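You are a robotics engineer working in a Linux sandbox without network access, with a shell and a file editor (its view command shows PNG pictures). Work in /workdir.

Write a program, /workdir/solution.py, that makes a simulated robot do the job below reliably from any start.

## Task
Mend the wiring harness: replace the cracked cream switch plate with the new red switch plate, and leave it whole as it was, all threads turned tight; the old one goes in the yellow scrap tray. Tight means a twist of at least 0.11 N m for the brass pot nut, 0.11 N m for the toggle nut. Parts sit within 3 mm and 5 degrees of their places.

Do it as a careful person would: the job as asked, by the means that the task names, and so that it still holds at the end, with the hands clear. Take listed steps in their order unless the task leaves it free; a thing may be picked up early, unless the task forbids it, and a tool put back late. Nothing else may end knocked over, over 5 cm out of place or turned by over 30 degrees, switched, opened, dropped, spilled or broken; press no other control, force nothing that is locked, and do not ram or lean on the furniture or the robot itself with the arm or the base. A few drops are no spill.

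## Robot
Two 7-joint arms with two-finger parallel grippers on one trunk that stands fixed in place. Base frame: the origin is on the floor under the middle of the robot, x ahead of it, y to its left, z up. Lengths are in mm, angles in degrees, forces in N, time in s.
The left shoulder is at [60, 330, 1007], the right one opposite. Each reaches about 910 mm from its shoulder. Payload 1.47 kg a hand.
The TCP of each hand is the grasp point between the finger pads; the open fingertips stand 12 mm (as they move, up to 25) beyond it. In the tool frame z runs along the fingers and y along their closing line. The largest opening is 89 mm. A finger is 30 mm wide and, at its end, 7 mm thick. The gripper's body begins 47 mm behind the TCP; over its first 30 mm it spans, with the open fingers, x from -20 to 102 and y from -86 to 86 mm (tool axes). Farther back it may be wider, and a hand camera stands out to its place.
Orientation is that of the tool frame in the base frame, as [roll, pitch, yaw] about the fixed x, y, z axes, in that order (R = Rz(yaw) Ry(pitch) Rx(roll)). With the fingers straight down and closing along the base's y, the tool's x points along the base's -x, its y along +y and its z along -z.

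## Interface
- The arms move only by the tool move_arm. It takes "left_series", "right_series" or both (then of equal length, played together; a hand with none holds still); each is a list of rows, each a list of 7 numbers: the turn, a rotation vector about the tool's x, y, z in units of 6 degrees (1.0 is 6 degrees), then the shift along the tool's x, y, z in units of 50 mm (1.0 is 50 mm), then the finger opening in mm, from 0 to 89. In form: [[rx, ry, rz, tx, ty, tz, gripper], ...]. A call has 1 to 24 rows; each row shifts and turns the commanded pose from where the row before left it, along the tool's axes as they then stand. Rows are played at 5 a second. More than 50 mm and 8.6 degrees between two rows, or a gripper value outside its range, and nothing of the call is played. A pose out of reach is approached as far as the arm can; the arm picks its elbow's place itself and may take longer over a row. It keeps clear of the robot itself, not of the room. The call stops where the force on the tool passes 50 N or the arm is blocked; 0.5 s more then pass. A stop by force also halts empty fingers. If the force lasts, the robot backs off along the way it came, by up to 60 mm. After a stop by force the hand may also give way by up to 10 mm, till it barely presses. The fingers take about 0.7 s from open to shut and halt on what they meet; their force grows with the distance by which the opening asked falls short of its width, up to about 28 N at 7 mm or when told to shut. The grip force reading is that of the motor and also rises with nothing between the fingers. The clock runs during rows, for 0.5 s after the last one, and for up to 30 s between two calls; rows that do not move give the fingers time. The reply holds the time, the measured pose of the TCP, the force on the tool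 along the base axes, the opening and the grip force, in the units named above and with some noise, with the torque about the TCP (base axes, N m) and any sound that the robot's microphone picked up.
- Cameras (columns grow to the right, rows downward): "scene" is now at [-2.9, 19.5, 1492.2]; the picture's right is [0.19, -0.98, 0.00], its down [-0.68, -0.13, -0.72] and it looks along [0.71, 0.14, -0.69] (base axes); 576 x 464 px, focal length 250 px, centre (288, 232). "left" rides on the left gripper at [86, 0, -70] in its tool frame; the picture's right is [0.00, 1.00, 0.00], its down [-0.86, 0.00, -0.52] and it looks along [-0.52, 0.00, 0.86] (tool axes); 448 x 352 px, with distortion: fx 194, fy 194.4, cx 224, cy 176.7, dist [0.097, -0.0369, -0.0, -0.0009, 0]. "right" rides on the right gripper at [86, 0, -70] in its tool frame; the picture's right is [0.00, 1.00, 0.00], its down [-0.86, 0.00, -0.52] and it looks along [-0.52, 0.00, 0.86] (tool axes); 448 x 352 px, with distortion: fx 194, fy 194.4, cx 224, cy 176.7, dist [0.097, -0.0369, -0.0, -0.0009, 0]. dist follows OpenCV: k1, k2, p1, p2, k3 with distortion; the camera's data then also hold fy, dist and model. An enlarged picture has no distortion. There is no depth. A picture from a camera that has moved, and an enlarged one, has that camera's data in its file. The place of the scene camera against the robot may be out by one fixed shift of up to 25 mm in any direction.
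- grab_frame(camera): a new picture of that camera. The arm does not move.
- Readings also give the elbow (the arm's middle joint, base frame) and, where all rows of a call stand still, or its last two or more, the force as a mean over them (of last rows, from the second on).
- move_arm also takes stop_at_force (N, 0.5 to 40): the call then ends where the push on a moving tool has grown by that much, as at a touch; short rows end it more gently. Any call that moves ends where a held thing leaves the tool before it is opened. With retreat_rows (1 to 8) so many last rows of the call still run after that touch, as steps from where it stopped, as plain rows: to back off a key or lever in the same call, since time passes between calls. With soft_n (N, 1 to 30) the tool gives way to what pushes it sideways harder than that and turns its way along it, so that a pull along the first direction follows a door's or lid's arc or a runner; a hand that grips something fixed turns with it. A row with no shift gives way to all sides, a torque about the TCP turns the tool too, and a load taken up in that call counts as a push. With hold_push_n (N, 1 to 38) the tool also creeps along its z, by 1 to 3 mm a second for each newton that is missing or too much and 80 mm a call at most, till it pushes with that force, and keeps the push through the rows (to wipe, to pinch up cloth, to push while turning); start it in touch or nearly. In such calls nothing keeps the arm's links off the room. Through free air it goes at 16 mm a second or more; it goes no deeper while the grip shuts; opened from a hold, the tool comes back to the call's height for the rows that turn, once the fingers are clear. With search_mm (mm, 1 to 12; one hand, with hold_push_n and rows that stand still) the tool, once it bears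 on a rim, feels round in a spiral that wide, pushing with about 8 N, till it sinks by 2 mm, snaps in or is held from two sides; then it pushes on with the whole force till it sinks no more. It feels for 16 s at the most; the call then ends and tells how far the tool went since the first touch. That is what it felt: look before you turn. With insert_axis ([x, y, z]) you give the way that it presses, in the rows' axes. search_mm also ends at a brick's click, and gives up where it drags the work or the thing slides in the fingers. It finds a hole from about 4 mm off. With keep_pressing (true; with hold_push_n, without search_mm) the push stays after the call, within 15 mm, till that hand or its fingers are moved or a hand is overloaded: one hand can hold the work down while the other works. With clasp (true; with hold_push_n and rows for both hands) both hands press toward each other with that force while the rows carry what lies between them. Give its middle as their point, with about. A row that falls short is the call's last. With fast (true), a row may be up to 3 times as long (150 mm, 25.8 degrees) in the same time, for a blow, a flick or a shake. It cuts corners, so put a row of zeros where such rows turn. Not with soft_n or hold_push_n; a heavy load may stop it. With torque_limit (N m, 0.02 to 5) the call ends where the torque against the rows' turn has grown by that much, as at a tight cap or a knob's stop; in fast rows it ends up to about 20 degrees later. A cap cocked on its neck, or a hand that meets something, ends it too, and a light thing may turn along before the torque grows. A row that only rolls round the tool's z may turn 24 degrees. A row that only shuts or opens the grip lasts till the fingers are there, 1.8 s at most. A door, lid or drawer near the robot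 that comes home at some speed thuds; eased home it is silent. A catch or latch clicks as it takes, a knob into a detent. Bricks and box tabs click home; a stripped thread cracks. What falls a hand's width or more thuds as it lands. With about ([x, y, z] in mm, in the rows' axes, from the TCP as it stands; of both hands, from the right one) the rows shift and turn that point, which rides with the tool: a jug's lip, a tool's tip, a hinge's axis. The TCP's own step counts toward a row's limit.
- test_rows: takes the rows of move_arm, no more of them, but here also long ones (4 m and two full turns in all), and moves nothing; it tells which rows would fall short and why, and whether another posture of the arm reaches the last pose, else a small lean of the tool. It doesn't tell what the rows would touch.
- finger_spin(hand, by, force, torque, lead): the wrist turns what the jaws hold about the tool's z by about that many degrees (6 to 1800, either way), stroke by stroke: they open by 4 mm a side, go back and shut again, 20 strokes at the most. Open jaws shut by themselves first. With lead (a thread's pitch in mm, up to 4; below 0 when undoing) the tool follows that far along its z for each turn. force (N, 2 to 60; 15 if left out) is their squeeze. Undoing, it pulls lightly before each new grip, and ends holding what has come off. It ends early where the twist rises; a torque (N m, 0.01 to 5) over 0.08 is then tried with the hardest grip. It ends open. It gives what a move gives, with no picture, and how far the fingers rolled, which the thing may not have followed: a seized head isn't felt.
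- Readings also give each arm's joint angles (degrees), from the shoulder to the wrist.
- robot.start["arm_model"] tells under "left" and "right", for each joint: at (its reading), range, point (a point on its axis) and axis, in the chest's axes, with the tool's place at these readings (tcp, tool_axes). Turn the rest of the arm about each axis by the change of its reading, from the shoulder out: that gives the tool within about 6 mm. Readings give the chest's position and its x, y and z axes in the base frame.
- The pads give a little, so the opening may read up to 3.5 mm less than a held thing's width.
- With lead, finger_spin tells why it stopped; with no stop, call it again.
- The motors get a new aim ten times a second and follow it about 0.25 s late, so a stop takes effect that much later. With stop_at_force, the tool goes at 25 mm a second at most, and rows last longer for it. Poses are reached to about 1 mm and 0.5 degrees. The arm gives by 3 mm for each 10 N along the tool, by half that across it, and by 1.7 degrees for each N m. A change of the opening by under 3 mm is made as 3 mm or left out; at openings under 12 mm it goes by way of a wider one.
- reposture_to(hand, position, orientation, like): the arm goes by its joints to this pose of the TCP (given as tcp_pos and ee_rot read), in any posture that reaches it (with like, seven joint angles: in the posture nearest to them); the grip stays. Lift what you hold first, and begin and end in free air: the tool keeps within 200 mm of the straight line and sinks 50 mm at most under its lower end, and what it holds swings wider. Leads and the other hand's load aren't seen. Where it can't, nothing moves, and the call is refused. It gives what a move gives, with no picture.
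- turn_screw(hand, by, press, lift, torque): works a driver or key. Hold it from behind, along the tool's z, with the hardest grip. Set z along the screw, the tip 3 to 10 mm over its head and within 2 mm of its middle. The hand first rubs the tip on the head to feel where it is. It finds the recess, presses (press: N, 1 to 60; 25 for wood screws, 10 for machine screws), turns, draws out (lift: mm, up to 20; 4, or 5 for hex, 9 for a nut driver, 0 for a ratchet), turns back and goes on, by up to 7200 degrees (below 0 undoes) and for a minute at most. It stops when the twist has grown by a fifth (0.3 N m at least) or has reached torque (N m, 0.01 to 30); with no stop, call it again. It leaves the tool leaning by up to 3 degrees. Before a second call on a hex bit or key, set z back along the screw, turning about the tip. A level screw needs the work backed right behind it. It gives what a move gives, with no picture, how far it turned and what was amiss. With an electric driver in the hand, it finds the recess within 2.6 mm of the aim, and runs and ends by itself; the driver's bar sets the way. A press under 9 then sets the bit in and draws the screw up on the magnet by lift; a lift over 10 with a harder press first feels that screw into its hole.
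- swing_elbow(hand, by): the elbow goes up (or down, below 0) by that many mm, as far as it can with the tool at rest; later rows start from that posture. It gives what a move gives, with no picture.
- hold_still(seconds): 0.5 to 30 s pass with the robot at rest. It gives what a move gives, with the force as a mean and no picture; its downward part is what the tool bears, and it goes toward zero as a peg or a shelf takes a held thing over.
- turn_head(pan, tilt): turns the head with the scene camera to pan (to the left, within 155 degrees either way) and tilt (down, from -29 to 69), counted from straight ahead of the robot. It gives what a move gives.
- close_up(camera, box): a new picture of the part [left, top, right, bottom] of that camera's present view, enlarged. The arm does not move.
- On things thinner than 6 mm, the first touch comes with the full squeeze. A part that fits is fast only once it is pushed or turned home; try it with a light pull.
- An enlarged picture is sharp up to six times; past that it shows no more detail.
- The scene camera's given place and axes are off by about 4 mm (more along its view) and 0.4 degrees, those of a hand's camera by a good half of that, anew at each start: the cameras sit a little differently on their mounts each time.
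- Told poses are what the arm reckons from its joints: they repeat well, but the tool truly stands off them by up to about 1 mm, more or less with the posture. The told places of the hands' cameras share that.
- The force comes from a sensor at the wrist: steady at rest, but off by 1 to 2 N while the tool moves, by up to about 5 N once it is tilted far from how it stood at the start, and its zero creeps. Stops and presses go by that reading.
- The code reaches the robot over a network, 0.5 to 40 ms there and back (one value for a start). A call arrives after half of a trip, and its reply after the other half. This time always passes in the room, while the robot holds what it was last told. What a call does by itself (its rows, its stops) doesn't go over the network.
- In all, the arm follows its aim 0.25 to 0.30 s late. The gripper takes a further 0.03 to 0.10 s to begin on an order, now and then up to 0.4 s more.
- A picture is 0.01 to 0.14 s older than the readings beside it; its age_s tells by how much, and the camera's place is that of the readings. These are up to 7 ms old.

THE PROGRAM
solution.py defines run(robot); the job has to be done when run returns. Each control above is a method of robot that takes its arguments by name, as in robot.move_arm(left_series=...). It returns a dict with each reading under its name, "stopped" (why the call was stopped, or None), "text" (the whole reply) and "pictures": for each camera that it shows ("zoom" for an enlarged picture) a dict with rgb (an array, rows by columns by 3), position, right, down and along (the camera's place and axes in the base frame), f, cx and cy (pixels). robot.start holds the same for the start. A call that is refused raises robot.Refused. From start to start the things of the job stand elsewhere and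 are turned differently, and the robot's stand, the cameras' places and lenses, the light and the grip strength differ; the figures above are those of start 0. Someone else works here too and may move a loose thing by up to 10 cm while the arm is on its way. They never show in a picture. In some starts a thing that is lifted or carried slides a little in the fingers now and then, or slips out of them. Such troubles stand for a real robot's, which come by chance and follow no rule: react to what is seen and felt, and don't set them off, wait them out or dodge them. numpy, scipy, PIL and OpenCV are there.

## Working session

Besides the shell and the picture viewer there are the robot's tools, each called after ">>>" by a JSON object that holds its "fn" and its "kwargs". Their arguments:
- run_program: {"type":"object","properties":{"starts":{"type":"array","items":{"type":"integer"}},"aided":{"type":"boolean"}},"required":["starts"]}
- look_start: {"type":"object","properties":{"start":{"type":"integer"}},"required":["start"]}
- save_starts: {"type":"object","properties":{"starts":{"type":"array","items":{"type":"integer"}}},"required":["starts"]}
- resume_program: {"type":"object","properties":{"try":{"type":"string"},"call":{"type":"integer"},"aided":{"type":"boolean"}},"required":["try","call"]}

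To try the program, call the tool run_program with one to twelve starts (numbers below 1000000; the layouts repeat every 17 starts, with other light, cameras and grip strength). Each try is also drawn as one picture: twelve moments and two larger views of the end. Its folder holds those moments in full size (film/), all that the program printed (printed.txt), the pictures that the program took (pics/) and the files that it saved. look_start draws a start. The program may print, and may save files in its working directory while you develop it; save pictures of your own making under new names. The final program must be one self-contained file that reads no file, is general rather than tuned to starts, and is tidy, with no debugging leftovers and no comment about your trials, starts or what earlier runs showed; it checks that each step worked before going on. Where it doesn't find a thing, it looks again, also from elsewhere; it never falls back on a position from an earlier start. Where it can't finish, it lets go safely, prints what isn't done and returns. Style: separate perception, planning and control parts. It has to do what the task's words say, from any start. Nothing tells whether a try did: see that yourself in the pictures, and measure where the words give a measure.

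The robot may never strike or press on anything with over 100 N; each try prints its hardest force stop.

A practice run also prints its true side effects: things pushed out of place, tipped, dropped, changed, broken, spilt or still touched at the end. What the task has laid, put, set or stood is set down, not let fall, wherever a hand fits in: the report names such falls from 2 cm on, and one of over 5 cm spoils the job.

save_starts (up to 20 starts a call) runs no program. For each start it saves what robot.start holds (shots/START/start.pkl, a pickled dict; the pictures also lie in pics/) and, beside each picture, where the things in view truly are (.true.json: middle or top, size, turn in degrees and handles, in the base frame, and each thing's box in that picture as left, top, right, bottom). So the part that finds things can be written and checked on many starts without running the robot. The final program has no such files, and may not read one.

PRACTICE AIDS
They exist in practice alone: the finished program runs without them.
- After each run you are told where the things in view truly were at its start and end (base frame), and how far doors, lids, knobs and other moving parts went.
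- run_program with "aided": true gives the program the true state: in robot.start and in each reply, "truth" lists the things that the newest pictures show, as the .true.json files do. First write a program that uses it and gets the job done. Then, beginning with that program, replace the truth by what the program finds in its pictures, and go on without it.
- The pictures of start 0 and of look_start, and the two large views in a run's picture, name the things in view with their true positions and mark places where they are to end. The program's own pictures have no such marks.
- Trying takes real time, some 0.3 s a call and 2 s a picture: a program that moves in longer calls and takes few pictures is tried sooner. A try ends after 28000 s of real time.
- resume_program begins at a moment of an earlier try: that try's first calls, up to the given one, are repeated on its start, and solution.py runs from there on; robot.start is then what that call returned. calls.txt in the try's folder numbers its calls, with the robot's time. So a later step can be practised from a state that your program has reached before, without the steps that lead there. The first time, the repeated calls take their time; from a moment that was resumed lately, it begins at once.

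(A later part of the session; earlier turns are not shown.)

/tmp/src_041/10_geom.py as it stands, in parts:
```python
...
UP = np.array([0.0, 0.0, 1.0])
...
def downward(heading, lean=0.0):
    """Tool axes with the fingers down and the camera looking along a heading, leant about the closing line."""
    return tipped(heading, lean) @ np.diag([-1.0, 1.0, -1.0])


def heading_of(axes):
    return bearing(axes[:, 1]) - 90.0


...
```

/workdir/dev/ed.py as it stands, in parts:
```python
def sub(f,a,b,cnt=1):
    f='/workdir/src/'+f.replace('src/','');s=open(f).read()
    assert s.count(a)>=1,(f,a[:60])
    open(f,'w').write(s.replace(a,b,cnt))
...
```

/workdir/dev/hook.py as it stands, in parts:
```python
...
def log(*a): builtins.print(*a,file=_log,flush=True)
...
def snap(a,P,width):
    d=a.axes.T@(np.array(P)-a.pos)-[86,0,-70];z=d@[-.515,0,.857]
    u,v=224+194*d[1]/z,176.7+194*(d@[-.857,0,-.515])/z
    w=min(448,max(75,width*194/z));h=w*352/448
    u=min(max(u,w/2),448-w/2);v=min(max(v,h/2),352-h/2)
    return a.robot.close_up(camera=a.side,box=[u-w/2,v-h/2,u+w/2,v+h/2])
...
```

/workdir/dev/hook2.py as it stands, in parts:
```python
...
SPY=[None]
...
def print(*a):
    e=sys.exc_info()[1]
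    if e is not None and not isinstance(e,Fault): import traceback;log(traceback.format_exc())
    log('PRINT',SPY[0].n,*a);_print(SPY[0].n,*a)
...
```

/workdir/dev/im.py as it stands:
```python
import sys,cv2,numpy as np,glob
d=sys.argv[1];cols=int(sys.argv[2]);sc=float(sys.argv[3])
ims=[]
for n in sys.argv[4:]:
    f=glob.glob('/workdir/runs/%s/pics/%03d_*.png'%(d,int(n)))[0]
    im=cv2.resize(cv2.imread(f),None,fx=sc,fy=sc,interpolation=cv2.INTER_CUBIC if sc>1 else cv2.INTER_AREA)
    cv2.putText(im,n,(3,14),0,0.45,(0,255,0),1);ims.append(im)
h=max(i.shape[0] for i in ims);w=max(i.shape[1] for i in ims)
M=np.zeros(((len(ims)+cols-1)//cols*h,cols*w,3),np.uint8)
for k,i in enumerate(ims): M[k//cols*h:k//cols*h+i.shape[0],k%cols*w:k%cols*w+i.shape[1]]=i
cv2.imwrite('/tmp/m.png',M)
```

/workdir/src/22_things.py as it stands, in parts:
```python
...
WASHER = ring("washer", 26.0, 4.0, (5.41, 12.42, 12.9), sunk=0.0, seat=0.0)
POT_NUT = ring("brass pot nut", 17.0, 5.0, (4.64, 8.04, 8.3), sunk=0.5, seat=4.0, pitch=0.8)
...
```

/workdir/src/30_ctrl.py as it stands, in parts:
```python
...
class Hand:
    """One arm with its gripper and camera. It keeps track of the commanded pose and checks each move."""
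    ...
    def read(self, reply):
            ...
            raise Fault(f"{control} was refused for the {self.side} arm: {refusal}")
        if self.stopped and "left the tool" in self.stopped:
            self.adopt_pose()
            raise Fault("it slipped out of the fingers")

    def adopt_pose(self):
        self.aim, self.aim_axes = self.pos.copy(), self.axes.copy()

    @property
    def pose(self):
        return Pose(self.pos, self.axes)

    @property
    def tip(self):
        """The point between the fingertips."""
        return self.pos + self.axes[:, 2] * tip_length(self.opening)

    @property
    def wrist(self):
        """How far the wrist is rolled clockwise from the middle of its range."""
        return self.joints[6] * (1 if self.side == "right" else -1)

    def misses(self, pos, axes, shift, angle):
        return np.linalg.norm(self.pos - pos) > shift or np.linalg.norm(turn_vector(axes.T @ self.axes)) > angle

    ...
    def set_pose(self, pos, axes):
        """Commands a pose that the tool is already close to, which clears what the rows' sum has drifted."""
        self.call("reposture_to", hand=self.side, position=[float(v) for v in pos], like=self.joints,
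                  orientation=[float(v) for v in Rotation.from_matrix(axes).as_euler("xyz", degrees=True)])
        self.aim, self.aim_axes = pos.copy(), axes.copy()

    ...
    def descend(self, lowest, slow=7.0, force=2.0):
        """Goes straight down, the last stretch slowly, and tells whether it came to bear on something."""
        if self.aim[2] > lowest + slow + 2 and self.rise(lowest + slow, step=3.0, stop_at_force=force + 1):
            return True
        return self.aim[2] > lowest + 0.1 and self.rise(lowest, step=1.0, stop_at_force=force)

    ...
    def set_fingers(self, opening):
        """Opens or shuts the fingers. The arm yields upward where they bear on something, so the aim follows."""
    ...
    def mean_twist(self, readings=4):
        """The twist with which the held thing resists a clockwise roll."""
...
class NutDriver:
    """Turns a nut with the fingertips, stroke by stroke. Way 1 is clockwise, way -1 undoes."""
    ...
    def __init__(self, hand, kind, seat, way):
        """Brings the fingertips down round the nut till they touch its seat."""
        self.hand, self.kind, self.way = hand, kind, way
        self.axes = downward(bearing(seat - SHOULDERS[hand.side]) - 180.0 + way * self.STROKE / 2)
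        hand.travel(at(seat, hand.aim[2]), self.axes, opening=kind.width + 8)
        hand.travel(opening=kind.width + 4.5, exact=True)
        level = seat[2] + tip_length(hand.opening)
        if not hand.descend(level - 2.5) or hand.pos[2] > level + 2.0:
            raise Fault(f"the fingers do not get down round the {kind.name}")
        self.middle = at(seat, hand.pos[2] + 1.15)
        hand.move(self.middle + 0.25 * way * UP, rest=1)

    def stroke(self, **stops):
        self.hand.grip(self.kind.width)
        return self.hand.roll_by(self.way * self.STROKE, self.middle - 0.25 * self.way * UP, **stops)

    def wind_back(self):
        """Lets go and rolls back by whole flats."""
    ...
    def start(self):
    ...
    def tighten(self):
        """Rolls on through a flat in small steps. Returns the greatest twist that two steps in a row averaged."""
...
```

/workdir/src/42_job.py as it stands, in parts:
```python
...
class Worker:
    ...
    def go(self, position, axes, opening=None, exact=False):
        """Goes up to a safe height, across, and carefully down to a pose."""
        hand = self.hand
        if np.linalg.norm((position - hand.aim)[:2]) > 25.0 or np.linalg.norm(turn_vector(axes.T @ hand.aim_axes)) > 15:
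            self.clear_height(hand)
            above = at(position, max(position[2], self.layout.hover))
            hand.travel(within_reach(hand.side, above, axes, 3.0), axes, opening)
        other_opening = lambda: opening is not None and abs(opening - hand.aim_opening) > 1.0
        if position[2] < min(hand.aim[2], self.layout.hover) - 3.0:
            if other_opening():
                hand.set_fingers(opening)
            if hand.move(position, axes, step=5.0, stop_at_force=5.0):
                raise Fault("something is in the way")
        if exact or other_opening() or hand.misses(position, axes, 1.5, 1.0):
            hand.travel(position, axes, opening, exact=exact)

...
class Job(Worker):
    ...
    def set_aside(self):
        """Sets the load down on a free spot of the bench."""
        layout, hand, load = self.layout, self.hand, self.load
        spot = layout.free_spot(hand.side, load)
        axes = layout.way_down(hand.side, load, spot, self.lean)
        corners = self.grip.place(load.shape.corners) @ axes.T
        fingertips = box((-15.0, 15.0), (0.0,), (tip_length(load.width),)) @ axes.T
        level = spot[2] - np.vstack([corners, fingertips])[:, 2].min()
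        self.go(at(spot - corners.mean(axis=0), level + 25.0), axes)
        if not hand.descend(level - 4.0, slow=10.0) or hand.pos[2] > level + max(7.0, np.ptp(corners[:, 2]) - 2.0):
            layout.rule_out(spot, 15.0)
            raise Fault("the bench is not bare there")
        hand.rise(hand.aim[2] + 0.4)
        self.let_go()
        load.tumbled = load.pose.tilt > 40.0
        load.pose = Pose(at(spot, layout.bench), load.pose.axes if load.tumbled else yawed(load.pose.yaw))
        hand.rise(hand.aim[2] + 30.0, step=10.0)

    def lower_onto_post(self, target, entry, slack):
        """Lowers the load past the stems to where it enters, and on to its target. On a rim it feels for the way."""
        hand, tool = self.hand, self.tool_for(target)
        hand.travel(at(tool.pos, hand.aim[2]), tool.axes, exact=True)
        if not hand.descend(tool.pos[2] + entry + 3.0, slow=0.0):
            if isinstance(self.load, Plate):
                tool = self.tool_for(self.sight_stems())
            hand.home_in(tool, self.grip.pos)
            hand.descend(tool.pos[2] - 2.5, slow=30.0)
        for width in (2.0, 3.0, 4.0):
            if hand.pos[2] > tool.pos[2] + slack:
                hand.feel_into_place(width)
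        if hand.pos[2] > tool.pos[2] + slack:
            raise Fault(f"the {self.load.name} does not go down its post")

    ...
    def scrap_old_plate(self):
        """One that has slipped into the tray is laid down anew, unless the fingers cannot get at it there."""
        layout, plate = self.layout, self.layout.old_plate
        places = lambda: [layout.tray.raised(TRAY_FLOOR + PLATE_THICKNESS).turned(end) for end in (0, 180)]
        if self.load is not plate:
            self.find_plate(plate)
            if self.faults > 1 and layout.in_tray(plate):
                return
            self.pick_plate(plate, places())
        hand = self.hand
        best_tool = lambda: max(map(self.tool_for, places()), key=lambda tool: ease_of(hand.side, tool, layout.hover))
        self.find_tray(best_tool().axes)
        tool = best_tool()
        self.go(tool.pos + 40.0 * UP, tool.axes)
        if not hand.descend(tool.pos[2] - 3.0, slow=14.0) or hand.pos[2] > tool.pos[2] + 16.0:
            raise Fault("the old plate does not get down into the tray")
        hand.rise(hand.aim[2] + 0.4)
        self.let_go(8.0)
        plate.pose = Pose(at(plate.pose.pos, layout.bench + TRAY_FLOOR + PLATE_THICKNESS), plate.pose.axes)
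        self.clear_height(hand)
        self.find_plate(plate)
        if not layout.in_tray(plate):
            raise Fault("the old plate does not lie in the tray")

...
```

```bash
cd /workdir; ls runs/041_start43/pics/*.png | xargs -n1 basename | tr '\n' ' '; cat dev/nom.py | head -40; ls runs/041_start43 runs/041_start43/film; python3 dev/im.py 041_start43 2 1.5 4 5
```

```text
000_left.png 000_right.png 000_scene.png 001_left.png 002_right.png 007_zoom.png 010_zoom.png 011_zoom.png 014_zoom.png 017_zoom.png 023_zoom.png 026_zoom.png 045_zoom.png 050_zoom.png 088_zoom.png 093_zoom.png 162_zoom.png 167_zoom.png 232_zoom.png 239_zoom.png 242_zoom.png 245_zoom.png 247_zoom.png 317_zoom.png 322_zoom.png 334_zoom.png 346_zoom.png 366_zoom.png 370_zoom.png 390_zoom.png 394_zoom.png 401_zoom.png 414_zoom.png 424_zoom.png 427_zoom.png 432_zoom.png 443_zoom.png 448_zoom.png 458_zoom.png 461_zoom.png 474_zoom.png 490_zoom.png 503_zoom.png 514_zoom.png 526_zoom.png 603_zoom.png 615_zoom.png 711_zoom.png 724_zoom.png 801_zoom.png 814_zoom.png 839_zoom.png 852_zoom.png __name__='x'
exec(open('/workdir/dev/lay.py').read())
from multiprocessing import Pool
D={}
for d in sorted(glob.glob('/workdir/runs/*')):
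    if int(d.split('/')[-1][:3]) in (24,25,26,28,29,38,22,23,21) and glob.glob(d+'/pics/*_zoom.json'): D[int(d.split('start')[1])%17]=d
def one(k):
    try: L=layout_of(D[k])
    except Exception as e: return '%d %s %r'%(k,D[k],e)
    out='%2d '%k;t=time.time()
    for part in L.parts:
        side=L.side_for(L.seat(part));spot=L.free_spot(side,part);ax=L.way_down(side,part,spot,0)
        part.fitted=False;part.pose=Pose(spot);part.h=heading_of(ax)
    t1=time.time()-t;t=time.time()
    for part in L.parts:
        side=L.side_for(part.pose.pos,L.seat(part));tool=L.way_round(side,part);off=tool.local(part.foot)[0]
        out+='%s%d,%d h%.0f/%.0f%s r%.0f|'%(side[0],*(part.pose.pos-L.holder.pos)[:2],wrap(part.h),wrap(heading_of(tool.axes)),(' L%.0f O%.0f'%(lean_of(tool.axes),off) if abs(off)>1 else ''),L.room_round(part,part.foot,[tool])[0])
    return out+' %.0fs %.0fs'%(t1,time.time()-t)
import __main__;__main__.one=one;one.__module__='__main__'
for r in Pool(2).map(one,sorted(D)): print(r)
runs/041_start43:
calls.txt
film
film.png
pics
printed.txt
solution.py

runs/041_start43/film:
00_0s.png
01_48s.png
02_84s.png
03_138s.png
04_198s.png
05_312s.png
06_436s.png
07_632s.png
08_740s.png
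09_911s.png
10_1064s.png
11_1288s.pngTraceback (most recent call last):
  File "/workdir/dev/im.py", line 5, in <module>
    f=glob.glob('/workdir/runs/%s/pics/%03d_*.png'%(d,int(n)))[0]
      ~~~~~~~~~~~~~~~~~~~~~~~~~~~~~~~~~~~~~~~~~~~~~~~~~~~~~~~~^^^
IndexError: list index out of range
```

View /workdir/runs/041_start43/film.png

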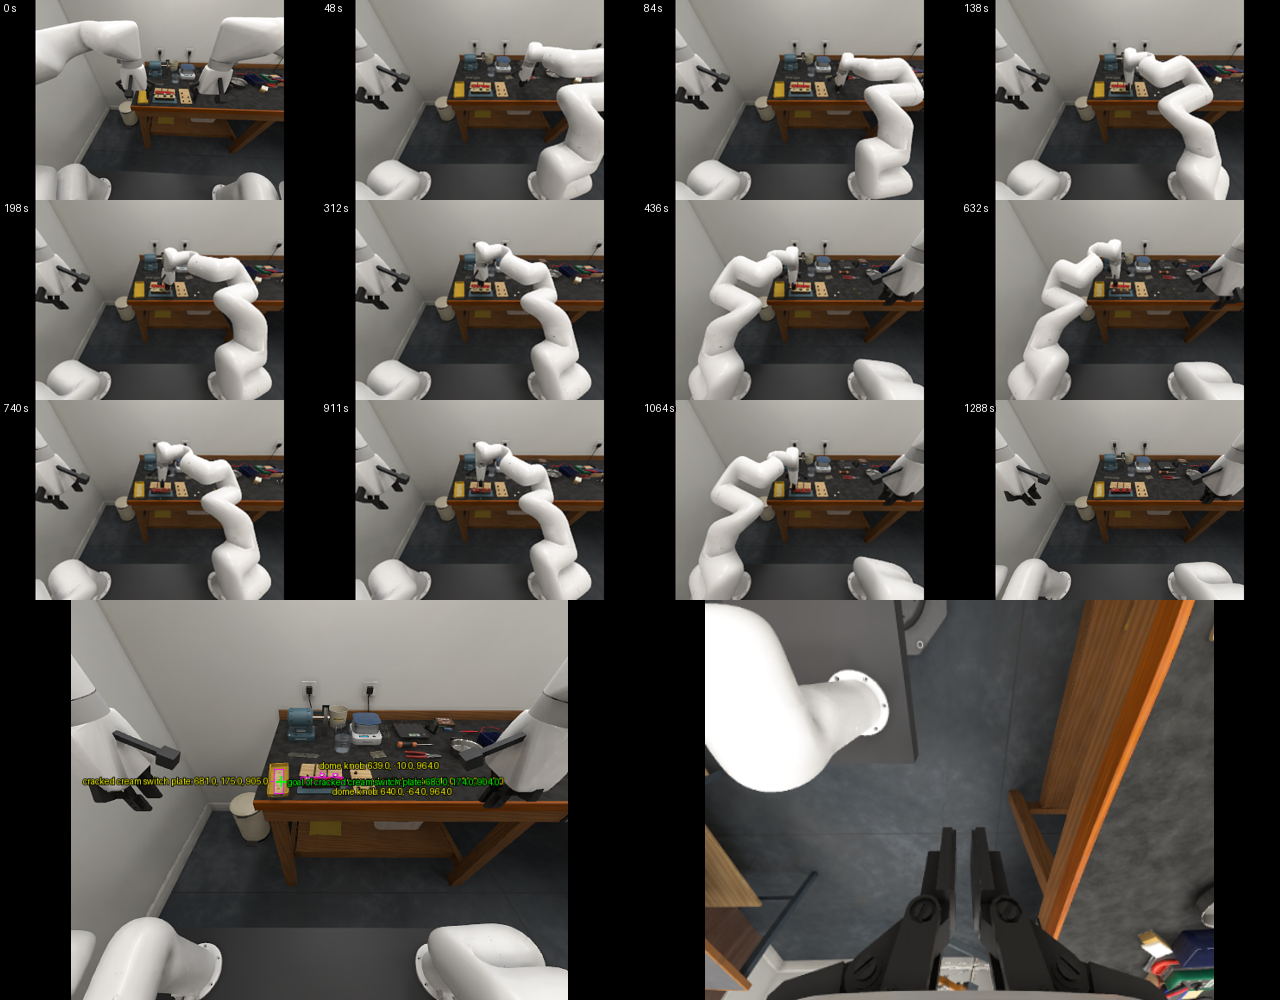

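```bash
cd /workdir; grep -c "not bare" runs/*/printed.txt | grep -v ":0"; cat runs/028_start26/printed.txt; cat dev/lay.py; sed -n 15,60p runs/041_start43/calls.txt | awk '{printf "%s:%s:%s ", $1,$2,$4}'
```

```text
runs/024_start18/printed.txt:5
runs/028_start26/printed.txt:4
runs/041_start43/printed.txt:3
take off a toggle nut: the bench is not bare there
take off a toggle nut: the bench is not bare there
take off a toggle nut: the bench is not bare there
take off a toggle nut: the bench is not bare there
take off a washer: the fingers closed to 30.4 mm where 26 mm were expected
brass pot nut: tight with 0.20 N m
put back a brass pot nut: the brass pot nut does not pass over its post
put back a brass pot nut: the brass pot nut does not pass over its post
brass pot nut: tight with 0.22 N m
toggle nut: tight with 0.22 N m
Done.
import pickle,glob,sys,json,time,re,os
for _f in sorted(glob.glob('/workdir/src/*.py')): exec(open(_f).read())
np.set_printoptions(precision=1,suppress=True,linewidth=200)
HS={0:(590,-10),3:(590,-10),1:(440,-10),2:(540,-110),5:(540,-110),8:(540,-110),4:(490,-60),6:(640,-60),7:(490,-110),16:(490,-110),9:(640,-10),10:(540,-60),11:(590,-60),12:(540,-10),13:(440,-110),14:(590,-160),15:(490,40)}
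def layout_of(d):
    f=sorted(glob.glob(d+'/pics/*_zoom.json'))[0];p=json.load(open(f));p['rgb']=cv2.imread(f[:-4]+'png')[...,::-1]
    bench=BenchMap(View(p));L=Layout();H=HS[int(d.split('start')[1])%17]
    found={"holder": bench.holder(L.holder_outline), "tray": bench.tray(), "new plate": bench.new_plate()}
    L.holder=Pose(at(H,944.),yawed(90));err=found['holder'].pos-L.holder.pos
    L.tray=Pose(at(found["tray"].pos-err,900),found["tray"].axes)
    plate=Pose(at(found["new plate"].pos-err,917),found["new plate"].axes)
    behind=-np.sign(plate.local(L.holder.pos)[1])
    L.new_plate.pose,L.rest=plate,plate.nudged([0,REST_OFFSET*behind,-REST_HEIGHT,0,0,0])
    L.board=Pose(np.array([H[0]+62,H[1]-178,908.]))
    L.spots=bench.view.at_height(bench.points.reshape(-1,3),900+err[2])-err
    L.room,L.covered=bench.floor_plan(found['holder'],(L.things()+TRAY.placed(L.tray)).placed(Pose(err)))
    return L
def plan(L,marks=[],s=1.0):
    im=np.zeros((int(330*s),int(750*s),3),np.uint8);H=L.holder.pos
    P=lambda p:(int((H[1]+270-p[1])*s),int((H[0]+220-p[0])*s))
    for p,r,c in zip(L.spots,L.room,L.covered):
        q=P(p);cv2.rectangle(im,q,(q[0]+3,q[1]+3),(0,0,160) if c else (int(min(r*3+30,130)),)*3 if r>0 else (0,0,0),-1)
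    for p in L.things().roofs(): cv2.circle(im,P(p),0,(255,255-int(min(255,(p[2]-900)*4)),0),-1)
    for k,p in enumerate(marks): cv2.circle(im,P(p),10,(0,255,255),1);cv2.putText(im,str(k),(P(p)[0]-4,P(p)[1]+4),0,0.4,(0,255,255),1)
    return im
if __name__=='__main__':
  ims=[]
  for d in sys.argv[1:]:
    L=layout_of('/workdir/runs/'+d);marks=[];t=time.time()
    for part in L.parts:
        side=L.side_for(L.seat(part));spot=L.free_spot(side,part);ax=L.way_down(side,part,spot,0)
        tools=L.tools_round(side,part,spot,0.)
        print(side[0],spot[:2],'h%.0f room%.1f'%(heading_of(ax),L.room_round(part,spot,tools).max()),end=' | ')
        part.fitted=False;part.pose=Pose(spot);marks.append(spot)
    print('%.1fs'%(time.time()-t));ims.append(plan(L,marks))
  cv2.imwrite('/tmp/m.png',np.vstack([np.hstack(ims[k:k+2]) for k in range(0,len(ims),2)]))
15:32.2:move_arm 16:32.9:move_arm 17:35.3:move_arm 18:35.3:close_up 19:37.3:move_arm 20:37.3:close_up 21:38.4:move_arm 22:39.2:reposture_to 23:41.2:move_arm 24:42.4:move_arm 25:43.5:move_arm 26:45.3:move_arm 27:46.2:move_arm 28:48.5:move_arm 29:51.5:move_arm 30:53.4:move_arm 31:55.9:move_arm 32:56.7:move_arm 33:57.6:move_arm 34:58.8:move_arm 35:59.8:move_arm 36:59.9:close_up 37:61.1:move_arm 38:62.1:move_arm 39:64.6:move_arm 40:64.6:close_up 41:65.8:move_arm 42:66.6:reposture_to 43:68.5:move_arm 44:69.5:move_arm 45:70.5:move_arm 46:72.3:move_arm 47:73.2:move_arm 48:75.9:move_arm 49:78.7:move_arm 50:80.7:move_arm 51:83.2:move_arm 52:84.0:move_arm 53:85.2:move_arm 54:86.3:move_arm 55:87.8:move_arm 56:90.6:move_arm 57:92.5:move_arm 58:95.1:move_arm 59:95.9:move_arm 60:97.1:move_arm 
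```

```bash
cd /workdir; ls runs/041_start32/pics/*.png | xargs -n1 basename | sed 's/_zoom.png//' | tr '\n' ' '; echo; grep -n close_up runs/041_start32/calls.txt | awk '{printf "%s@%s ", $1,$2}' | sed 's/[0-9]*://g'
```

```text
000_left.png 000_right.png 000_scene.png 001_left.png 002_right.png 007 010 011 014 017 023 025 045 050 069 074 148 152 219 223 290 294 314 318 338 343 347 349 351 355 367 377 379 383 395 399 411 418 430 445 457 472 484 558 570 640 683 695 773 785 811 823 
6@7.5 8@12.9 9@13.5 11@20.1 13@26.1 18@34.2 20@36.1 36@57.4 40@61.9 56@83.4 60@87.7 121@187.0 125@191.7 184@295.2 188@300.1 249@404.1 253@408.7 272@435.2 276@440.4 295@466.8 299@471.7 303@479.4 305@485.1 307@491.2 310@495.6 322@512.4 331@526.8 333@530.3 337@535.4 348@552.0 352@558.4 364@571.9 370@582.0 382@597.6 396@617.0 408@633.1 422@653.0 434@668.2 505@774.5 517@790.0 584@894.0 626@939.6 638@955.7 714@1070.0 726@1085.1 751@1121.0 763@1136.5 
```

```bash
cd /workdir; python3 dev/im.py 041_start32 3 1 223 558 570 640 683 695; sed -n 505,640p runs/041_start32/calls.txt | awk '{printf "%s:%.1f:%s ", $1,$2-t,substr($4,1,1); t=$2}'
```

```text
505:774.5:c 506:1.1:m 507:0.7:r 508:2.7:m 509:1.8:m 510:0.7:m 511:0.9:m 512:1.7:m 513:1.4:m 514:1.1:m 515:0.9:m 516:2.5:m 517:0.0:c 518:1.6:m 519:0.8:r 520:2.3:m 521:0.9:m 522:1.4:m 523:0.9:m 524:2.3:m 525:1.2:m 526:0.7:r 527:2.0:m 528:1.0:m 529:0.9:m 530:2.5:m 531:1.5:m 532:0.8:m 533:0.9:m 534:2.5:m 535:0.9:m 536:0.8:r 537:0.9:m 538:2.5:m 539:0.9:m 540:2.6:m 541:0.9:m 542:0.7:r 543:0.9:m 544:2.6:m 545:0.9:m 546:2.5:m 547:0.9:m 548:2.6:m 549:1.3:m 550:2.7:m 551:0.9:m 552:2.5:m 553:1.0:m 554:2.5:m 555:0.9:m 556:2.5:m 557:1.0:m 558:2.5:m 559:0.9:m 560:2.6:m 561:1.5:m 562:2.5:m 563:0.9:m 564:2.7:m 565:0.9:m 566:2.7:m 567:1.0:m 568:2.5:m 569:0.9:m 570:2.7:m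 571:0.9:m 572:2.2:m 573:0.9:m 574:5.2:m 575:0.8:m 576:0.7:m 577:0.7:m 578:1.1:m 579:1.4:m 580:1.1:m 581:0.9:m 582:0.8:r 583:2.9:m 584:0.0:c 585:2.5:m 586:0.9:m 587:0.8:r 588:2.5:m 589:1.8:m 590:0.9:m 591:0.9:m 592:2.5:m 593:1.6:m 594:0.7:m 595:0.9:m 596:2.5:m 597:1.0:m 598:0.7:r 599:0.9:m 600:0.8:m 601:0.9:m 602:0.7:m 603:0.8:m 604:0.7:m 605:0.7:m 606:1.2:m 607:0.7:m 608:0.7:m 609:0.7:m 610:0.8:m 611:0.7:m 612:0.7:m 613:0.7:m 614:0.8:m 615:0.7:m 616:0.7:m 617:0.8:m 618:0.7:m 619:0.9:m 620:0.9:m 621:1.2:m 622:0.9:m 623:2.8:m 624:0.8:r 625:2.5:m 626:0.0:c 627:1.1:m 628:0.7:r 629:2.7:m 630:1.7:m 631:0.7:m 632:1.1:m 633:1.8:m 634:1.3:m 635:1.1:m 636:1.0:m 637:2.9:m 638:0.0:c 639:1.9:m 640:0.8:r 
```

View /tmp/m.png

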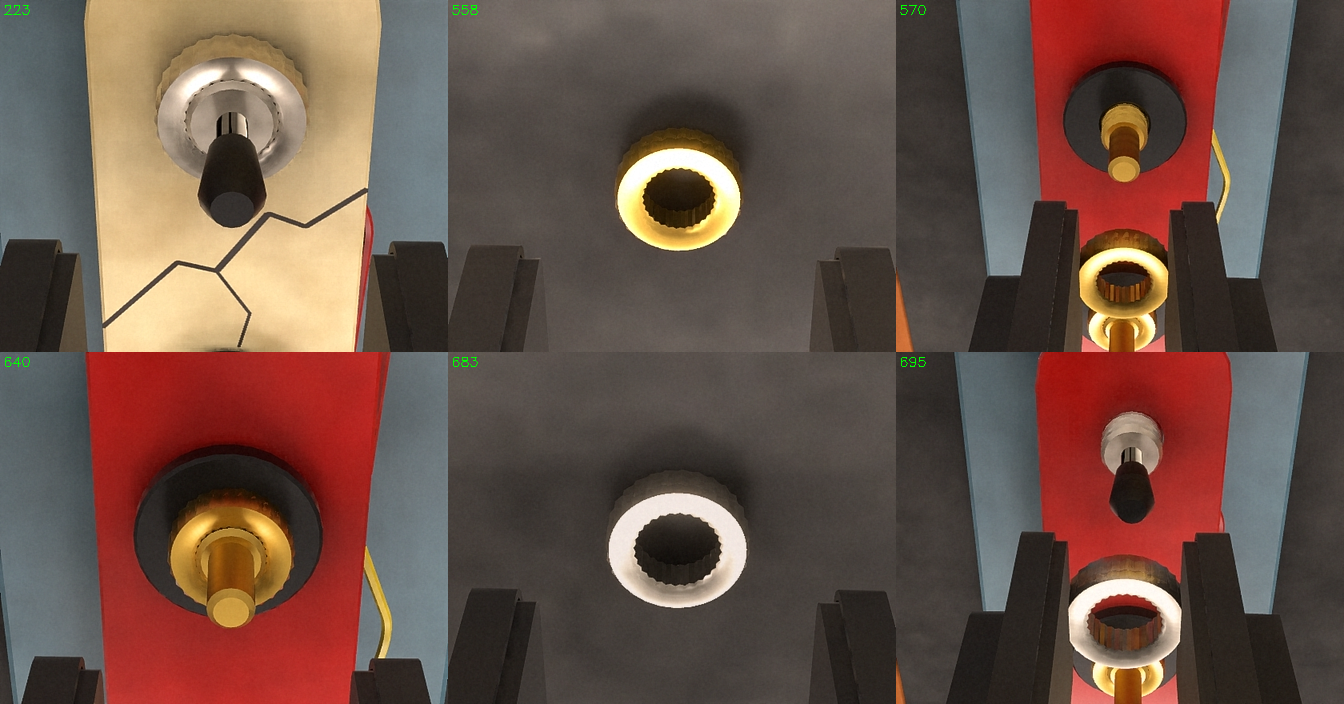

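```bash
cd /workdir; python3 - <<'EOF'
exec(open('dev/ed.py').read())
sub('42_job.py','hand.descend(level - 4.0, slow=10.0) or','hand.descend(level - 9.0, slow=15.0) or')
sub('42_job.py','hand.descend(tool.pos[2] - 3.0, slow=14.0)','hand.descend(tool.pos[2] - 9.0, slow=20.0)')
sub('42_job.py','hand.descend(tool.pos[2] - 2.5, slow=30.0)','hand.descend(tool.pos[2] - 4.0, slow=30.0)')
sub('30_ctrl.py','hand.descend(level - 2.5) or','hand.descend(level - 4.0, slow=8.5) or')
sub('40_plan.py','''    @property
    def foot(self):
        return self.kind.foot(self.pose)
''','''    @property
    def opening(self):
        """Of the fingers that go for it. On the holder they have to come down within the narrow plate."""
        return self.width + (6.0 if self.fitted and self.kind is WASHER else 10.0)

    @property
    def foot(self):
        return self.kind.foot(self.pose)
''')
EOF
grep -n "width + 10" src/*.py
cat > /tmp/x32.py <<'EOF'

@guarded
def run(robot):
    SPY[0]=robot
    h=Hand(robot,'right');h.aim_opening=25.0
    d=NutDriver.__new__(NutDriver);d.hand=h;d.kind=POT_NUT;d.way=1
    log(robot.start['text'])
    d.axes=downward(heading_of(h.axes));d.middle=h.pos-0.25*UP
    h.set_pose(h.pos,d.axes)
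    print(d.stroke(torque_limit=0.15));d.wind_back();print(d.tighten())
EOF
```

```text
src/40_plan.py:203:        gripper = gripper_shape(part.width + 10.0) + gripper_shape(part.width) + CAMERA_HOUSING
src/40_plan.py:212:        tools = [tool_round(foot, part.width + 10.0, heading, lean, offset, depth) for heading in headings]
src/42_job.py:225:        self.go_near(at(position, layout.hover if near_holder else position[2] + 60.0), axes, part.width + 10.0)
src/42_job.py:413:        self.go(at(tool.pos, min(hand.aim[2], tool.pos[2] + 37.0)), tool.axes, part.width + 10.0, exact=True)
src/42_job.py:453:            self.sight_post(part.post, part.width + 10.0)
src/42_job.py:458:                self.pick(part, seat, Pose(seat.pos + tip_length(part.width + 10.0) * UP, self.hand.aim_axes))
src/42_job.py:524:            self.sight_post(part.post, part.width + 10.0)
src/42_job.py:550:        hand.set_fingers(knob.width + 10.0)
src/42_job.py:554:        hand.set_fingers(knob.width + 10.0)
```

```bash
cd /workdir; sed -i '413s/part.width + 10.0/part.opening/;453s/part.width + 10.0/part.opening/;458s/part.width + 10.0/part.opening/;524s/part.width + 10.0/part.opening/;225s/part.width + 10.0/part.opening/;550s/knob.width + 10.0/knob.opening/;554s/knob.width + 10.0/knob.opening/' src/42_job.py
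cat > /tmp/x32.py <<'EOF'

@guarded
def run(robot):
    SPY[0]=robot
    h=Hand(robot,'right');h.aim_opening=25.0
    log(robot.start['text'])
    h.mean_twist()
    snap(h,h.tip,60)
    h.set_fingers(0.0)
    snap(h,h.tip,60)
    h.set_fingers(25.0)
EOF
dev/build.sh /tmp/x32.py
```

```text
(no output)
```

>>> {"fn": "resume_program", "kwargs": {"try": "041_start32", "call": 574, "aided": true}}

```text
start 32: the program ran to its end; ended at 888 s after 8 calls; force stops 0; side effects: none; picture: runs/044_start32/film.png
truly, at the start (base frame, mm): new red switch plate middle [611.0, 51.0, 916.0], turned -93.0 degrees; black dress washer middle [490.0, 40.0, 946.0], turned -90.0 degrees; black dress washer middle [490.0, -14.0, 946.0], turned -90.0 degrees; dome knob middle [490.0, 40.0, 964.0], turned -90.0 degrees; dome knob middle [490.0, -14.0, 964.0], turned -90.0 degrees; toggle nut middle [490.0, 96.0, 947.0], turned -90.0 degrees; cracked cream switch plate middle [490.0, 40.0, 943.0], turned -90.0 degrees; scrap top [548.0, 230.0, 904.0], turned -100.0 degrees; peg board middle [552.0, -138.0, 910.0], turned -90.0 degrees; harness holder middle [490.0, 40.0, 935.0], turned -90.0 degrees; yellow scrap tray middle [548.0, 230.0, 912.0], turned -100.0 degrees; plate rest middle [637.0, 49.0, 907.0], turned -93.0 degrees
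truly, at the end (base frame, mm): new red switch plate middle [489.0, 40.0, 943.0], turned -90.0 degrees; black dress washer middle [489.0, 39.0, 946.0], turned -104.0 degrees; black dress washer middle [489.0, -14.0, 946.0], turned -88.0 degrees; brass pot nut middle [489.0, 40.0, 951.0], turned -73.0 degrees; dome knob middle [552.0, -269.0, 909.0], turned -90.0 degrees; brass pot nut middle [489.0, -14.0, 951.0], turned -87.0 degrees; dome knob middle [501.0, -269.0, 909.0], turned -90.0 degrees; toggle nut middle [552.0, -320.0, 903.0], turned -67.0 degrees; cracked cream switch plate middle [548.0, 228.0, 905.0], turned -9.0 degrees; scrap top [548.0, 230.0, 904.0], turned -100.0 degrees; harness holder middle [489.0, 40.0, 935.0], turned -90.0 degrees; plate rest middle [637.0, 49.0, 907.0], turned -93.0 degrees; peg board middle [552.0, -138.0, 910.0], turned -90.0 degrees; yellow scrap tray middle [548.0, 230.0, 912.0], turned -100.0 degrees; dull control plate middle [740.0, 130.0, 901.0], turned -95.0 degrees; water beaker middle [800.0, -70.0, 960.0], turned -90.0 degrees
truly, parts that move: buffing wheel turns from 0 (shut) to 360 (open) degrees: 0 at the start, 0 to 0 on the way, 0 at the end; cleaner start key slides from 0 (shut) to 2 (open) mm: -0 at the start, -0 to -0 on the way, -0 at the end; cleaner lid turns from 0 (shut) to 105 (open) degrees: -0 at the start, -0 to -0 on the way, -0 at the end
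```

```bash
cd /workdir; cut -c1-220 runs/044_start32/log.txt; ls runs/044_start32/pics | head -20
```

```text
1 pic right
     TRUTH domkno[501,-269,909]/-90/0 domkno[552,-269,909]/-90/0 drewas[489,-14,946]/-88/0 drewas[489,39,946]/-104/0 harhol[489,40,935]/-90/0 pegboa[552,-138,910]/-90/0 plares[637,49,907]/-93/0 potnut[489,-14,951]/-87/0 
clock: 883.6
left_tcp_pos: [279.9, 339.6, 1200.2]
left_ee_rot: [-179.9, -0.1, -90.2]
left_force: [-0.1, -0.5, 0.7]
left_wrist_torque: [0.06, -0.01, -0.01]
left_opening: 88.7
left_finger_force: 0.1
left_joint angles: [13.0, -42.1, -7.2, 112.2, -5.0, 109.4, -84.3]
left_elbow: [-92.1, 372.3, 1258.8]
right_tcp_pos: [489.6, 39.6, 975.6]
right_ee_rot: [179.8, 0.0, 175.2]
right_force: [-0.8, -0.3, 0.4]
right_wrist_torque: [0.02, -0.15, -0.02]
right_opening: 24.8
right_finger_force: 0.1
right_joint angles: [11.5, 21.6, 35.3, 91.7, -12.9, 70.7, -126.0]
right_elbow: [199.0, -270.9, 1264.0]
right joints allow a turn about the tool's z of: [310.0, -70.0]
chest position: [-0.2, 0.0, 1007.0]
chest axes: [[1.0, 0.0, 0.0], [0.0, 1.0, 0.0], [0.0, 0.0, 1.0]]
head pan, tilt: [0.1, 44.9]
2 r1  t884 [489.6, 39.3, 975.8] [179.8, 0.1, 175.0] j7 -125.9 F [-0.6, -0.1, 0.3] Tz -0.02 op 24.8 0.0
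3 r1  t885 [489.6, 39.3, 975.8] [179.8, 0.1, 175.0] j7 -125.9 F [-0.5, 0.2, 0.3] Tz -0.01 op 24.8 0.0
4 r1  t886 [489.6, 39.3, 975.8] [179.8, 0.1, 175.0] j7 -125.9 F [-0.5, -0.1, 0.3] Tz -0.01 op 24.8 0.2
5 pic right
6 r1  t887 [489.6, 39.4, 975.9] [179.7, 0.0, 175.0] j7 -126.0 F [-0.6, 1.3, 0.3] Tz -0.04 op 15.6 27.6
7 pic right
8 r1  t888 [489.6, 39.5, 975.9] [-179.8, 0.1, 175.0] j7 -125.6 F [-0.6, -0.2, 0.5] Tz -0.01 op 24.8 0.2
632_right.json
632_right.png
636_zoom.json
636_zoom.png
638_zoom.json
638_zoom.png
```

```bash
cd /workdir; python3 dev/im.py 044_start32 2 2 636 638; awk '/STEP.*put back a brass/{c++} c==1' runs/029_start30/log.txt | grep -v TRUTH | cut -c1-150 | sed -n '24,100p' | sed 's/j7 \S* //; s/stop_at_force/saf/'
```

```text
423 r2  t682 [438.3, -159.7, 981.8] [179.4, 1.1, 89.6] F [0.5, -0.6, 0.4] Tz 0.0 op 15.6 27.9
424 r2  t683 [439.3, -161.2, 981.8] [178.9, 0.6, 89.0] F [0.6, -0.5, 0.1] Tz 0.0 op 15.6 27.9
425 r2  t684 [438.6, -160.0, 982.1] [179.4, 0.6, 89.6] F [0.6, -0.6, 0.3] Tz 0.0 op 15.6 27.9
426 r6 {'saf': 2.0} t685 [438.5, -160.4, 978.9] [179.5, 0.6, 89.6] F [0.9, -0.4, 0.5] Tz -0.01 op 15.6 27.6
     >> stopped in row 4 (right hand): touch
427 r1  t686 [438.5, -160.4, 978.8] [179.5, 0.6, 89.6] F [0.7, -0.3, 0.2] Tz 0.0 op 25.8 0.0
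428 r7  t688 [440.2, -161.4, 978.8] [-180.0, 0.1, 136.4] F [0.6, -0.4, 0.4] Tz -0.01 op 25.8 0.1
429 r2  t689 [440.3, -161.4, 978.8] [180.0, 0.1, 136.3] F [0.7, -0.4, 0.2] Tz 0.0 op 22.0 0.0
430 r reposture_to  t690 [440.3, -161.4, 978.8] [180.0, 0.1, 136.3] F [0.7, -0.4, 0.2] Tz 0.0 op 22.0 0.0
431 r9 {'saf': 2.0} t692 [439.7, -161.2, 973.4] [-179.9, 0.1, 136.3] F [0.6, -0.3, 0.8] Tz 0.0 op 22.0 0.2
     >> stopped in row 9 (right hand): touch
432 r2  t693 [439.6, -161.3, 974.9] [180.0, 0.1, 136.3] F [0.5, -0.2, 0.3] Tz 0.0 op 22.0 0.0
433 r1  t694 [438.7, -162.4, 974.9] [-179.8, 0.1, 136.2] F [-2.1, -2.7, 0.8] Tz -0.03 op 15.6 27.2
434 r10  t697 [438.6, -161.9, 974.4] [179.8, -0.1, -88.5] F [-3.0, -2.5, 2.5] Tz 0.01 op 15.6 27.9
435 r4 {'saf': 3.0} t698 [438.4, -161.6, 974.5] [179.8, -0.1, -88.4] F [0.1, -0.2, 0.2] Tz -0.02 op 15.6 28.0
     >> stopped in row 4 (right hand): touch
436 r1  t699 [438.4, -161.6, 974.5] [179.8, -0.1, -88.4] F [-2.6, -0.8, 0.9] Tz -0.02 op 15.6 28.4
437 r1  t700 [439.9, -160.8, 974.3] [179.8, 0.0, -88.4] F [0.6, -0.3, 0.4] Tz 0.0 op 24.7 0.1
438 r10  t702 [439.5, -160.7, 975.0] [180.0, -0.1, 136.7] F [0.5, -0.2, 0.1] Tz 0.0 op 24.7 0.0
439 r1  t704 [438.7, -162.2, 974.8] [-179.7, -0.2, 136.6] F [-2.2, -2.9, 1.2] Tz -0.01 op 15.6 28.1
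440 r10 {'torque_limit': 0.15} t706 [438.7, -162.2, 974.3] [179.8, -0.2, -88.2] F [-2.5, -2.4, 1.4] Tz 0.01 op 15.6 28.3
441 r1  t708 [438.7, -162.2, 974.3] [179.8, -0.2, -88.2] F [0.5, 0.0, 0.5] Tz 0.0 op 24.7 0.1
442 r10  t710 [439.3, -161.3, 974.6] [179.9, 0.0, 136.5] F [0.4, -0.5, 0.6] Tz 0.0 op 24.7 0.1
443 r1  t711 [438.8, -161.9, 975.1] [-179.9, 0.0, 136.5] F [-2.6, -2.8, 1.4] Tz -0.01 op 15.6 28.4
444 r10 {'torque_limit': 0.15} t714 [439.0, -162.0, 974.6] [179.8, -0.3, -88.4] F [-4.0, -3.5, 3.4] Tz 0.01 op 15.6 27.6
445 r1  t715 [439.0, -162.0, 974.7] [179.8, -0.3, -88.5] F [0.6, -0.2, 0.1] Tz 0.0 op 24.7 0.1
446 r10  t718 [439.7, -161.5, 975.8] [179.7, 0.0, 136.5] F [0.7, -0.3, 0.4] Tz -0.01 op 24.7 0.0
447 r2  t719 [439.8, -161.5, 975.7] [179.7, 0.0, 136.2] F [0.7, -0.3, 0.4] Tz 0.0 op 24.7 0.1
448 r reposture_to  t719 [439.7, -161.4, 974.3] [179.7, 0.0, 136.2] F [0.6, -0.2, 0.4] Tz 0.0 op 24.7 0.0
449 r1  t720 [438.9, -162.4, 974.3] [179.9, 0.0, 136.7] F [-1.3, -2.2, 0.8] Tz 0.0 op 15.6 27.8
450 r10 {'torque_limit': 0.15} t723 [438.8, -161.7, 973.5] [179.8, -0.1, -88.3] F [-2.2, -0.5, 1.2] Tz 0.01 op 15.6 28.2
451 r1  t724 [439.9, -161.6, 973.5] [179.8, -0.1, -88.4] F [0.6, -0.3, 0.4] Tz 0.0 op 24.7 0.1
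452 r10  t726 [439.8, -161.6, 974.5] [-180.0, 0.1, 136.6] F [0.6, -0.1, 0.2] Tz 0.0 op 24.7 0.1
453 r1  t727 [439.0, -162.2, 974.6] [-179.8, 0.0, 136.6] F [-1.9, -2.2, 1.4] Tz 0.0 op 15.6 28.4
454 r10 {'torque_limit': 0.15} t730 [438.8, -161.7, 974.1] [179.9, -0.2, -88.4] F [-2.3, -2.5, 1.7] Tz 0.01 op 15.6 28.2
455 r1  t731 [439.8, -160.7, 974.0] [179.9, -0.2, -88.4] F [0.6, -0.2, 0.8] Tz -0.01 op 25.1 0.0
456 r10  t734 [439.5, -161.4, 974.6] [179.9, -0.2, 136.5] F [0.7, -0.3, 0.4] Tz 0.0 op 25.1 0.1
457 r1  t734 [439.0, -162.2, 974.6] [-179.9, -0.2, 136.5] F [-1.9, -2.8, 1.5] Tz -0.01 op 15.6 28.4
458 r10 {'torque_limit': 0.15} t737 [438.9, -162.1, 974.2] [179.8, -0.3, -88.4] F [-1.9, -3.0, 1.3] Tz 0.01 op 15.6 27.5
459 r1  t738 [438.8, -162.1, 974.2] [179.8, -0.3, -88.5] F [0.5, -0.3, 0.4] Tz 0.0 op 25.1 0.1
460 r10  t741 [439.6, -161.3, 974.5] [179.8, 0.1, 136.7] F [0.6, -0.2, 0.5] Tz -0.01 op 25.1 0.1
461 r1  t742 [439.2, -162.4, 974.5] [-179.9, 0.0, 136.6] F [-2.4, -2.4, 1.7] Tz -0.01 op 15.6 28.0
462 r10 {'torque_limit': 0.15} t745 [438.8, -161.8, 974.1] [179.8, 0.1, -88.6] F [-1.9, -1.5, 1.1] Tz 0.01 op 15.6 28.3
463 r1  t746 [439.9, -161.8, 974.2] [179.8, 0.1, -88.6] F [0.9, 0.0, 0.6] Tz -0.01 op 24.7 0.0
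464 r10  t748 [439.6, -161.3, 974.9] [179.8, 0.0, 136.7] F [0.5, -0.2, 0.6] Tz -0.01 op 24.7 0.1
465 r1  t749 [438.9, -162.2, 974.6] [-180.0, 0.0, 136.7] F [-2.0, -2.1, 1.5] Tz 0.0 op 15.6 28.2
466 r10 {'torque_limit': 0.15} t752 [438.9, -161.7, 974.0] [179.8, -0.3, -88.3] F [-2.1, -2.3, 1.8] Tz 0.01 op 15.6 27.9
467 r1  t753 [439.1, -161.1, 973.3] [179.8, 0.0, -88.4] F [0.8, -0.1, 0.6] Tz -0.01 op 24.7 0.1
468 r10  t755 [439.5, -161.4, 974.5] [179.8, 0.0, 136.7] F [0.8, -0.5, 0.7] Tz -0.01 op 24.7 0.1
469 r1  t756 [439.1, -162.3, 974.7] [180.0, 0.0, 136.7] F [-1.4, -2.2, 1.2] Tz 0.0 op 15.6 28.2
470 r10 {'torque_limit': 0.15} t759 [439.1, -161.8, 974.1] [179.8, -0.1, -88.4] F [-2.7, -2.6, 1.7] Tz 0.01 op 15.6 28.1
471 r1  t760 [439.1, -161.8, 974.1] [179.8, -0.1, -88.4] F [0.7, -0.2, 0.6] Tz -0.01 op 24.7 0.1
472 r10  t763 [439.4, -161.3, 974.9] [-180.0, 0.3, 136.7] F [0.7, -0.1, 0.4] Tz 0.0 op 24.7 0.0
473 r1  t764 [438.8, -162.3, 974.5] [-179.8, 0.3, 136.7] F [-1.2, -1.8, 1.2] Tz 0.0 op 15.6 28.1
474 r10 {'torque_limit': 0.15} t766 [439.0, -162.2, 974.2] [179.7, 0.1, -10.7] F [0.1, -0.5, 0.4] Tz -0.17 op 16.0 27.9
     >> stopped in row 9 (right hand): the torque grew by the amount asked
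475 r1  t767 [439.1, -162.2, 974.2] [179.7, 0.1, -10.6] F [0.8, -0.1, 0.6] Tz 0.0 op 25.1 0.0
476 r17  t771 [439.4, -160.9, 974.1] [179.9, 0.2, 124.6] F [0.7, 0.0, 0.7] Tz 0.0 op 25.1 0.1
477 r1  t772 [439.4, -160.8, 974.1] [179.9, 0.2, 124.5] F [0.9, -0.3, 0.7] Tz 0.0 op 25.1 0.1
478 r1  t772 [439.4, -160.8, 974.1] [179.9, 0.2, 124.5] F [0.8, -0.1, 0.7] Tz 0.0 op 25.1 0.0
479 r1  t773 [439.4, -160.8, 974.1] [179.9, 0.2, 124.5] F [0.9, -0.3, 0.8] Tz 0.0 op 25.1 0.1
480 r1  t774 [438.5, -161.5, 974.0] [-179.9, 0.2, 124.4] F [-1.7, -1.6, 1.3] Tz -0.05 op 16.0 27.7
481 r1  t775 [438.6, -161.6, 973.9] [-179.9, 0.0, 121.0] F [-2.1, -3.6, 1.6] Tz 0.12 op 15.6 27.9
482 r1  t776 [438.8, -161.5, 973.9] [-179.6, 0.1, 116.8] F [-1.2, -3.0, 1.0] Tz 0.12 op 16.0 28.1
483 r1  t776 [438.8, -161.5, 973.9] [-179.7, 0.1, 112.8] F [-1.8, -3.4, 1.5] Tz 0.2 op 16.0 27.7
484 r1  t777 [438.8, -161.5, 973.9] [-179.8, -0.1, 109.0] F [-2.1, -2.7, 1.6] Tz 0.16 op 16.0 28.0
485 r1  t778 [438.8, -161.2, 973.8] [-179.7, 0.1, 105.1] F [-2.9, -3.0, 1.8] Tz 0.2 op 16.3 27.7
486 r1  t779 [438.8, -161.4, 973.8] [-179.9, -0.1, 101.0] F [-2.1, -2.9, 1.7] Tz 0.16 op 16.7 27.6
487 r1  t780 [438.8, -161.0, 973.8] [180.0, 0.1, 96.7] F [-2.1, -1.5, 1.2] Tz 0.17 op 16.7 27.9
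488 r1  t780 [439.1, -160.8, 973.8] [-179.8, 0.2, 92.9] F [-1.7, -1.1, 1.0] Tz 0.13 op 16.7 27.7
489 r1  t781 [439.1, -160.7, 973.8] [-180.0, 0.2, 88.7] F [-2.1, -0.6, 1.2] Tz 0.1 op 16.7 28.0
490 r1  t782 [439.3, -160.6, 973.8] [-179.7, 0.1, 85.0] F [-2.4, -0.4, 1.5] Tz 0.03 op 16.7 27.7
491 r1  t783 [439.4, -160.5, 973.8] [-179.8, 0.1, 80.9] F [-1.9, 0.0, 0.5] Tz 0.05 op 16.7 27.8
492 r1  t783 [439.3, -160.5, 973.8] [179.7, 0.0, 76.5] F [0.4, -0.5, 0.6] Tz 0.01 op 16.3 28.0
493 r1  t784 [439.4, -160.4, 973.8] [179.7, 0.0, 72.5] F [1.4, -0.5, 0.4] Tz -0.03 op 16.3 27.7
494 r1  t785 [439.5, -160.5, 973.8] [179.7, 0.0, 68.5] F [1.1, -0.2, 0.7] Tz 0.01 op 16.0 27.6
495 r1  t786 [439.6, -160.5, 973.8] [179.7, 0.0, 64.8] F [1.1, -0.1, 0.5] Tz 0.16 op 16.0 28.3
```

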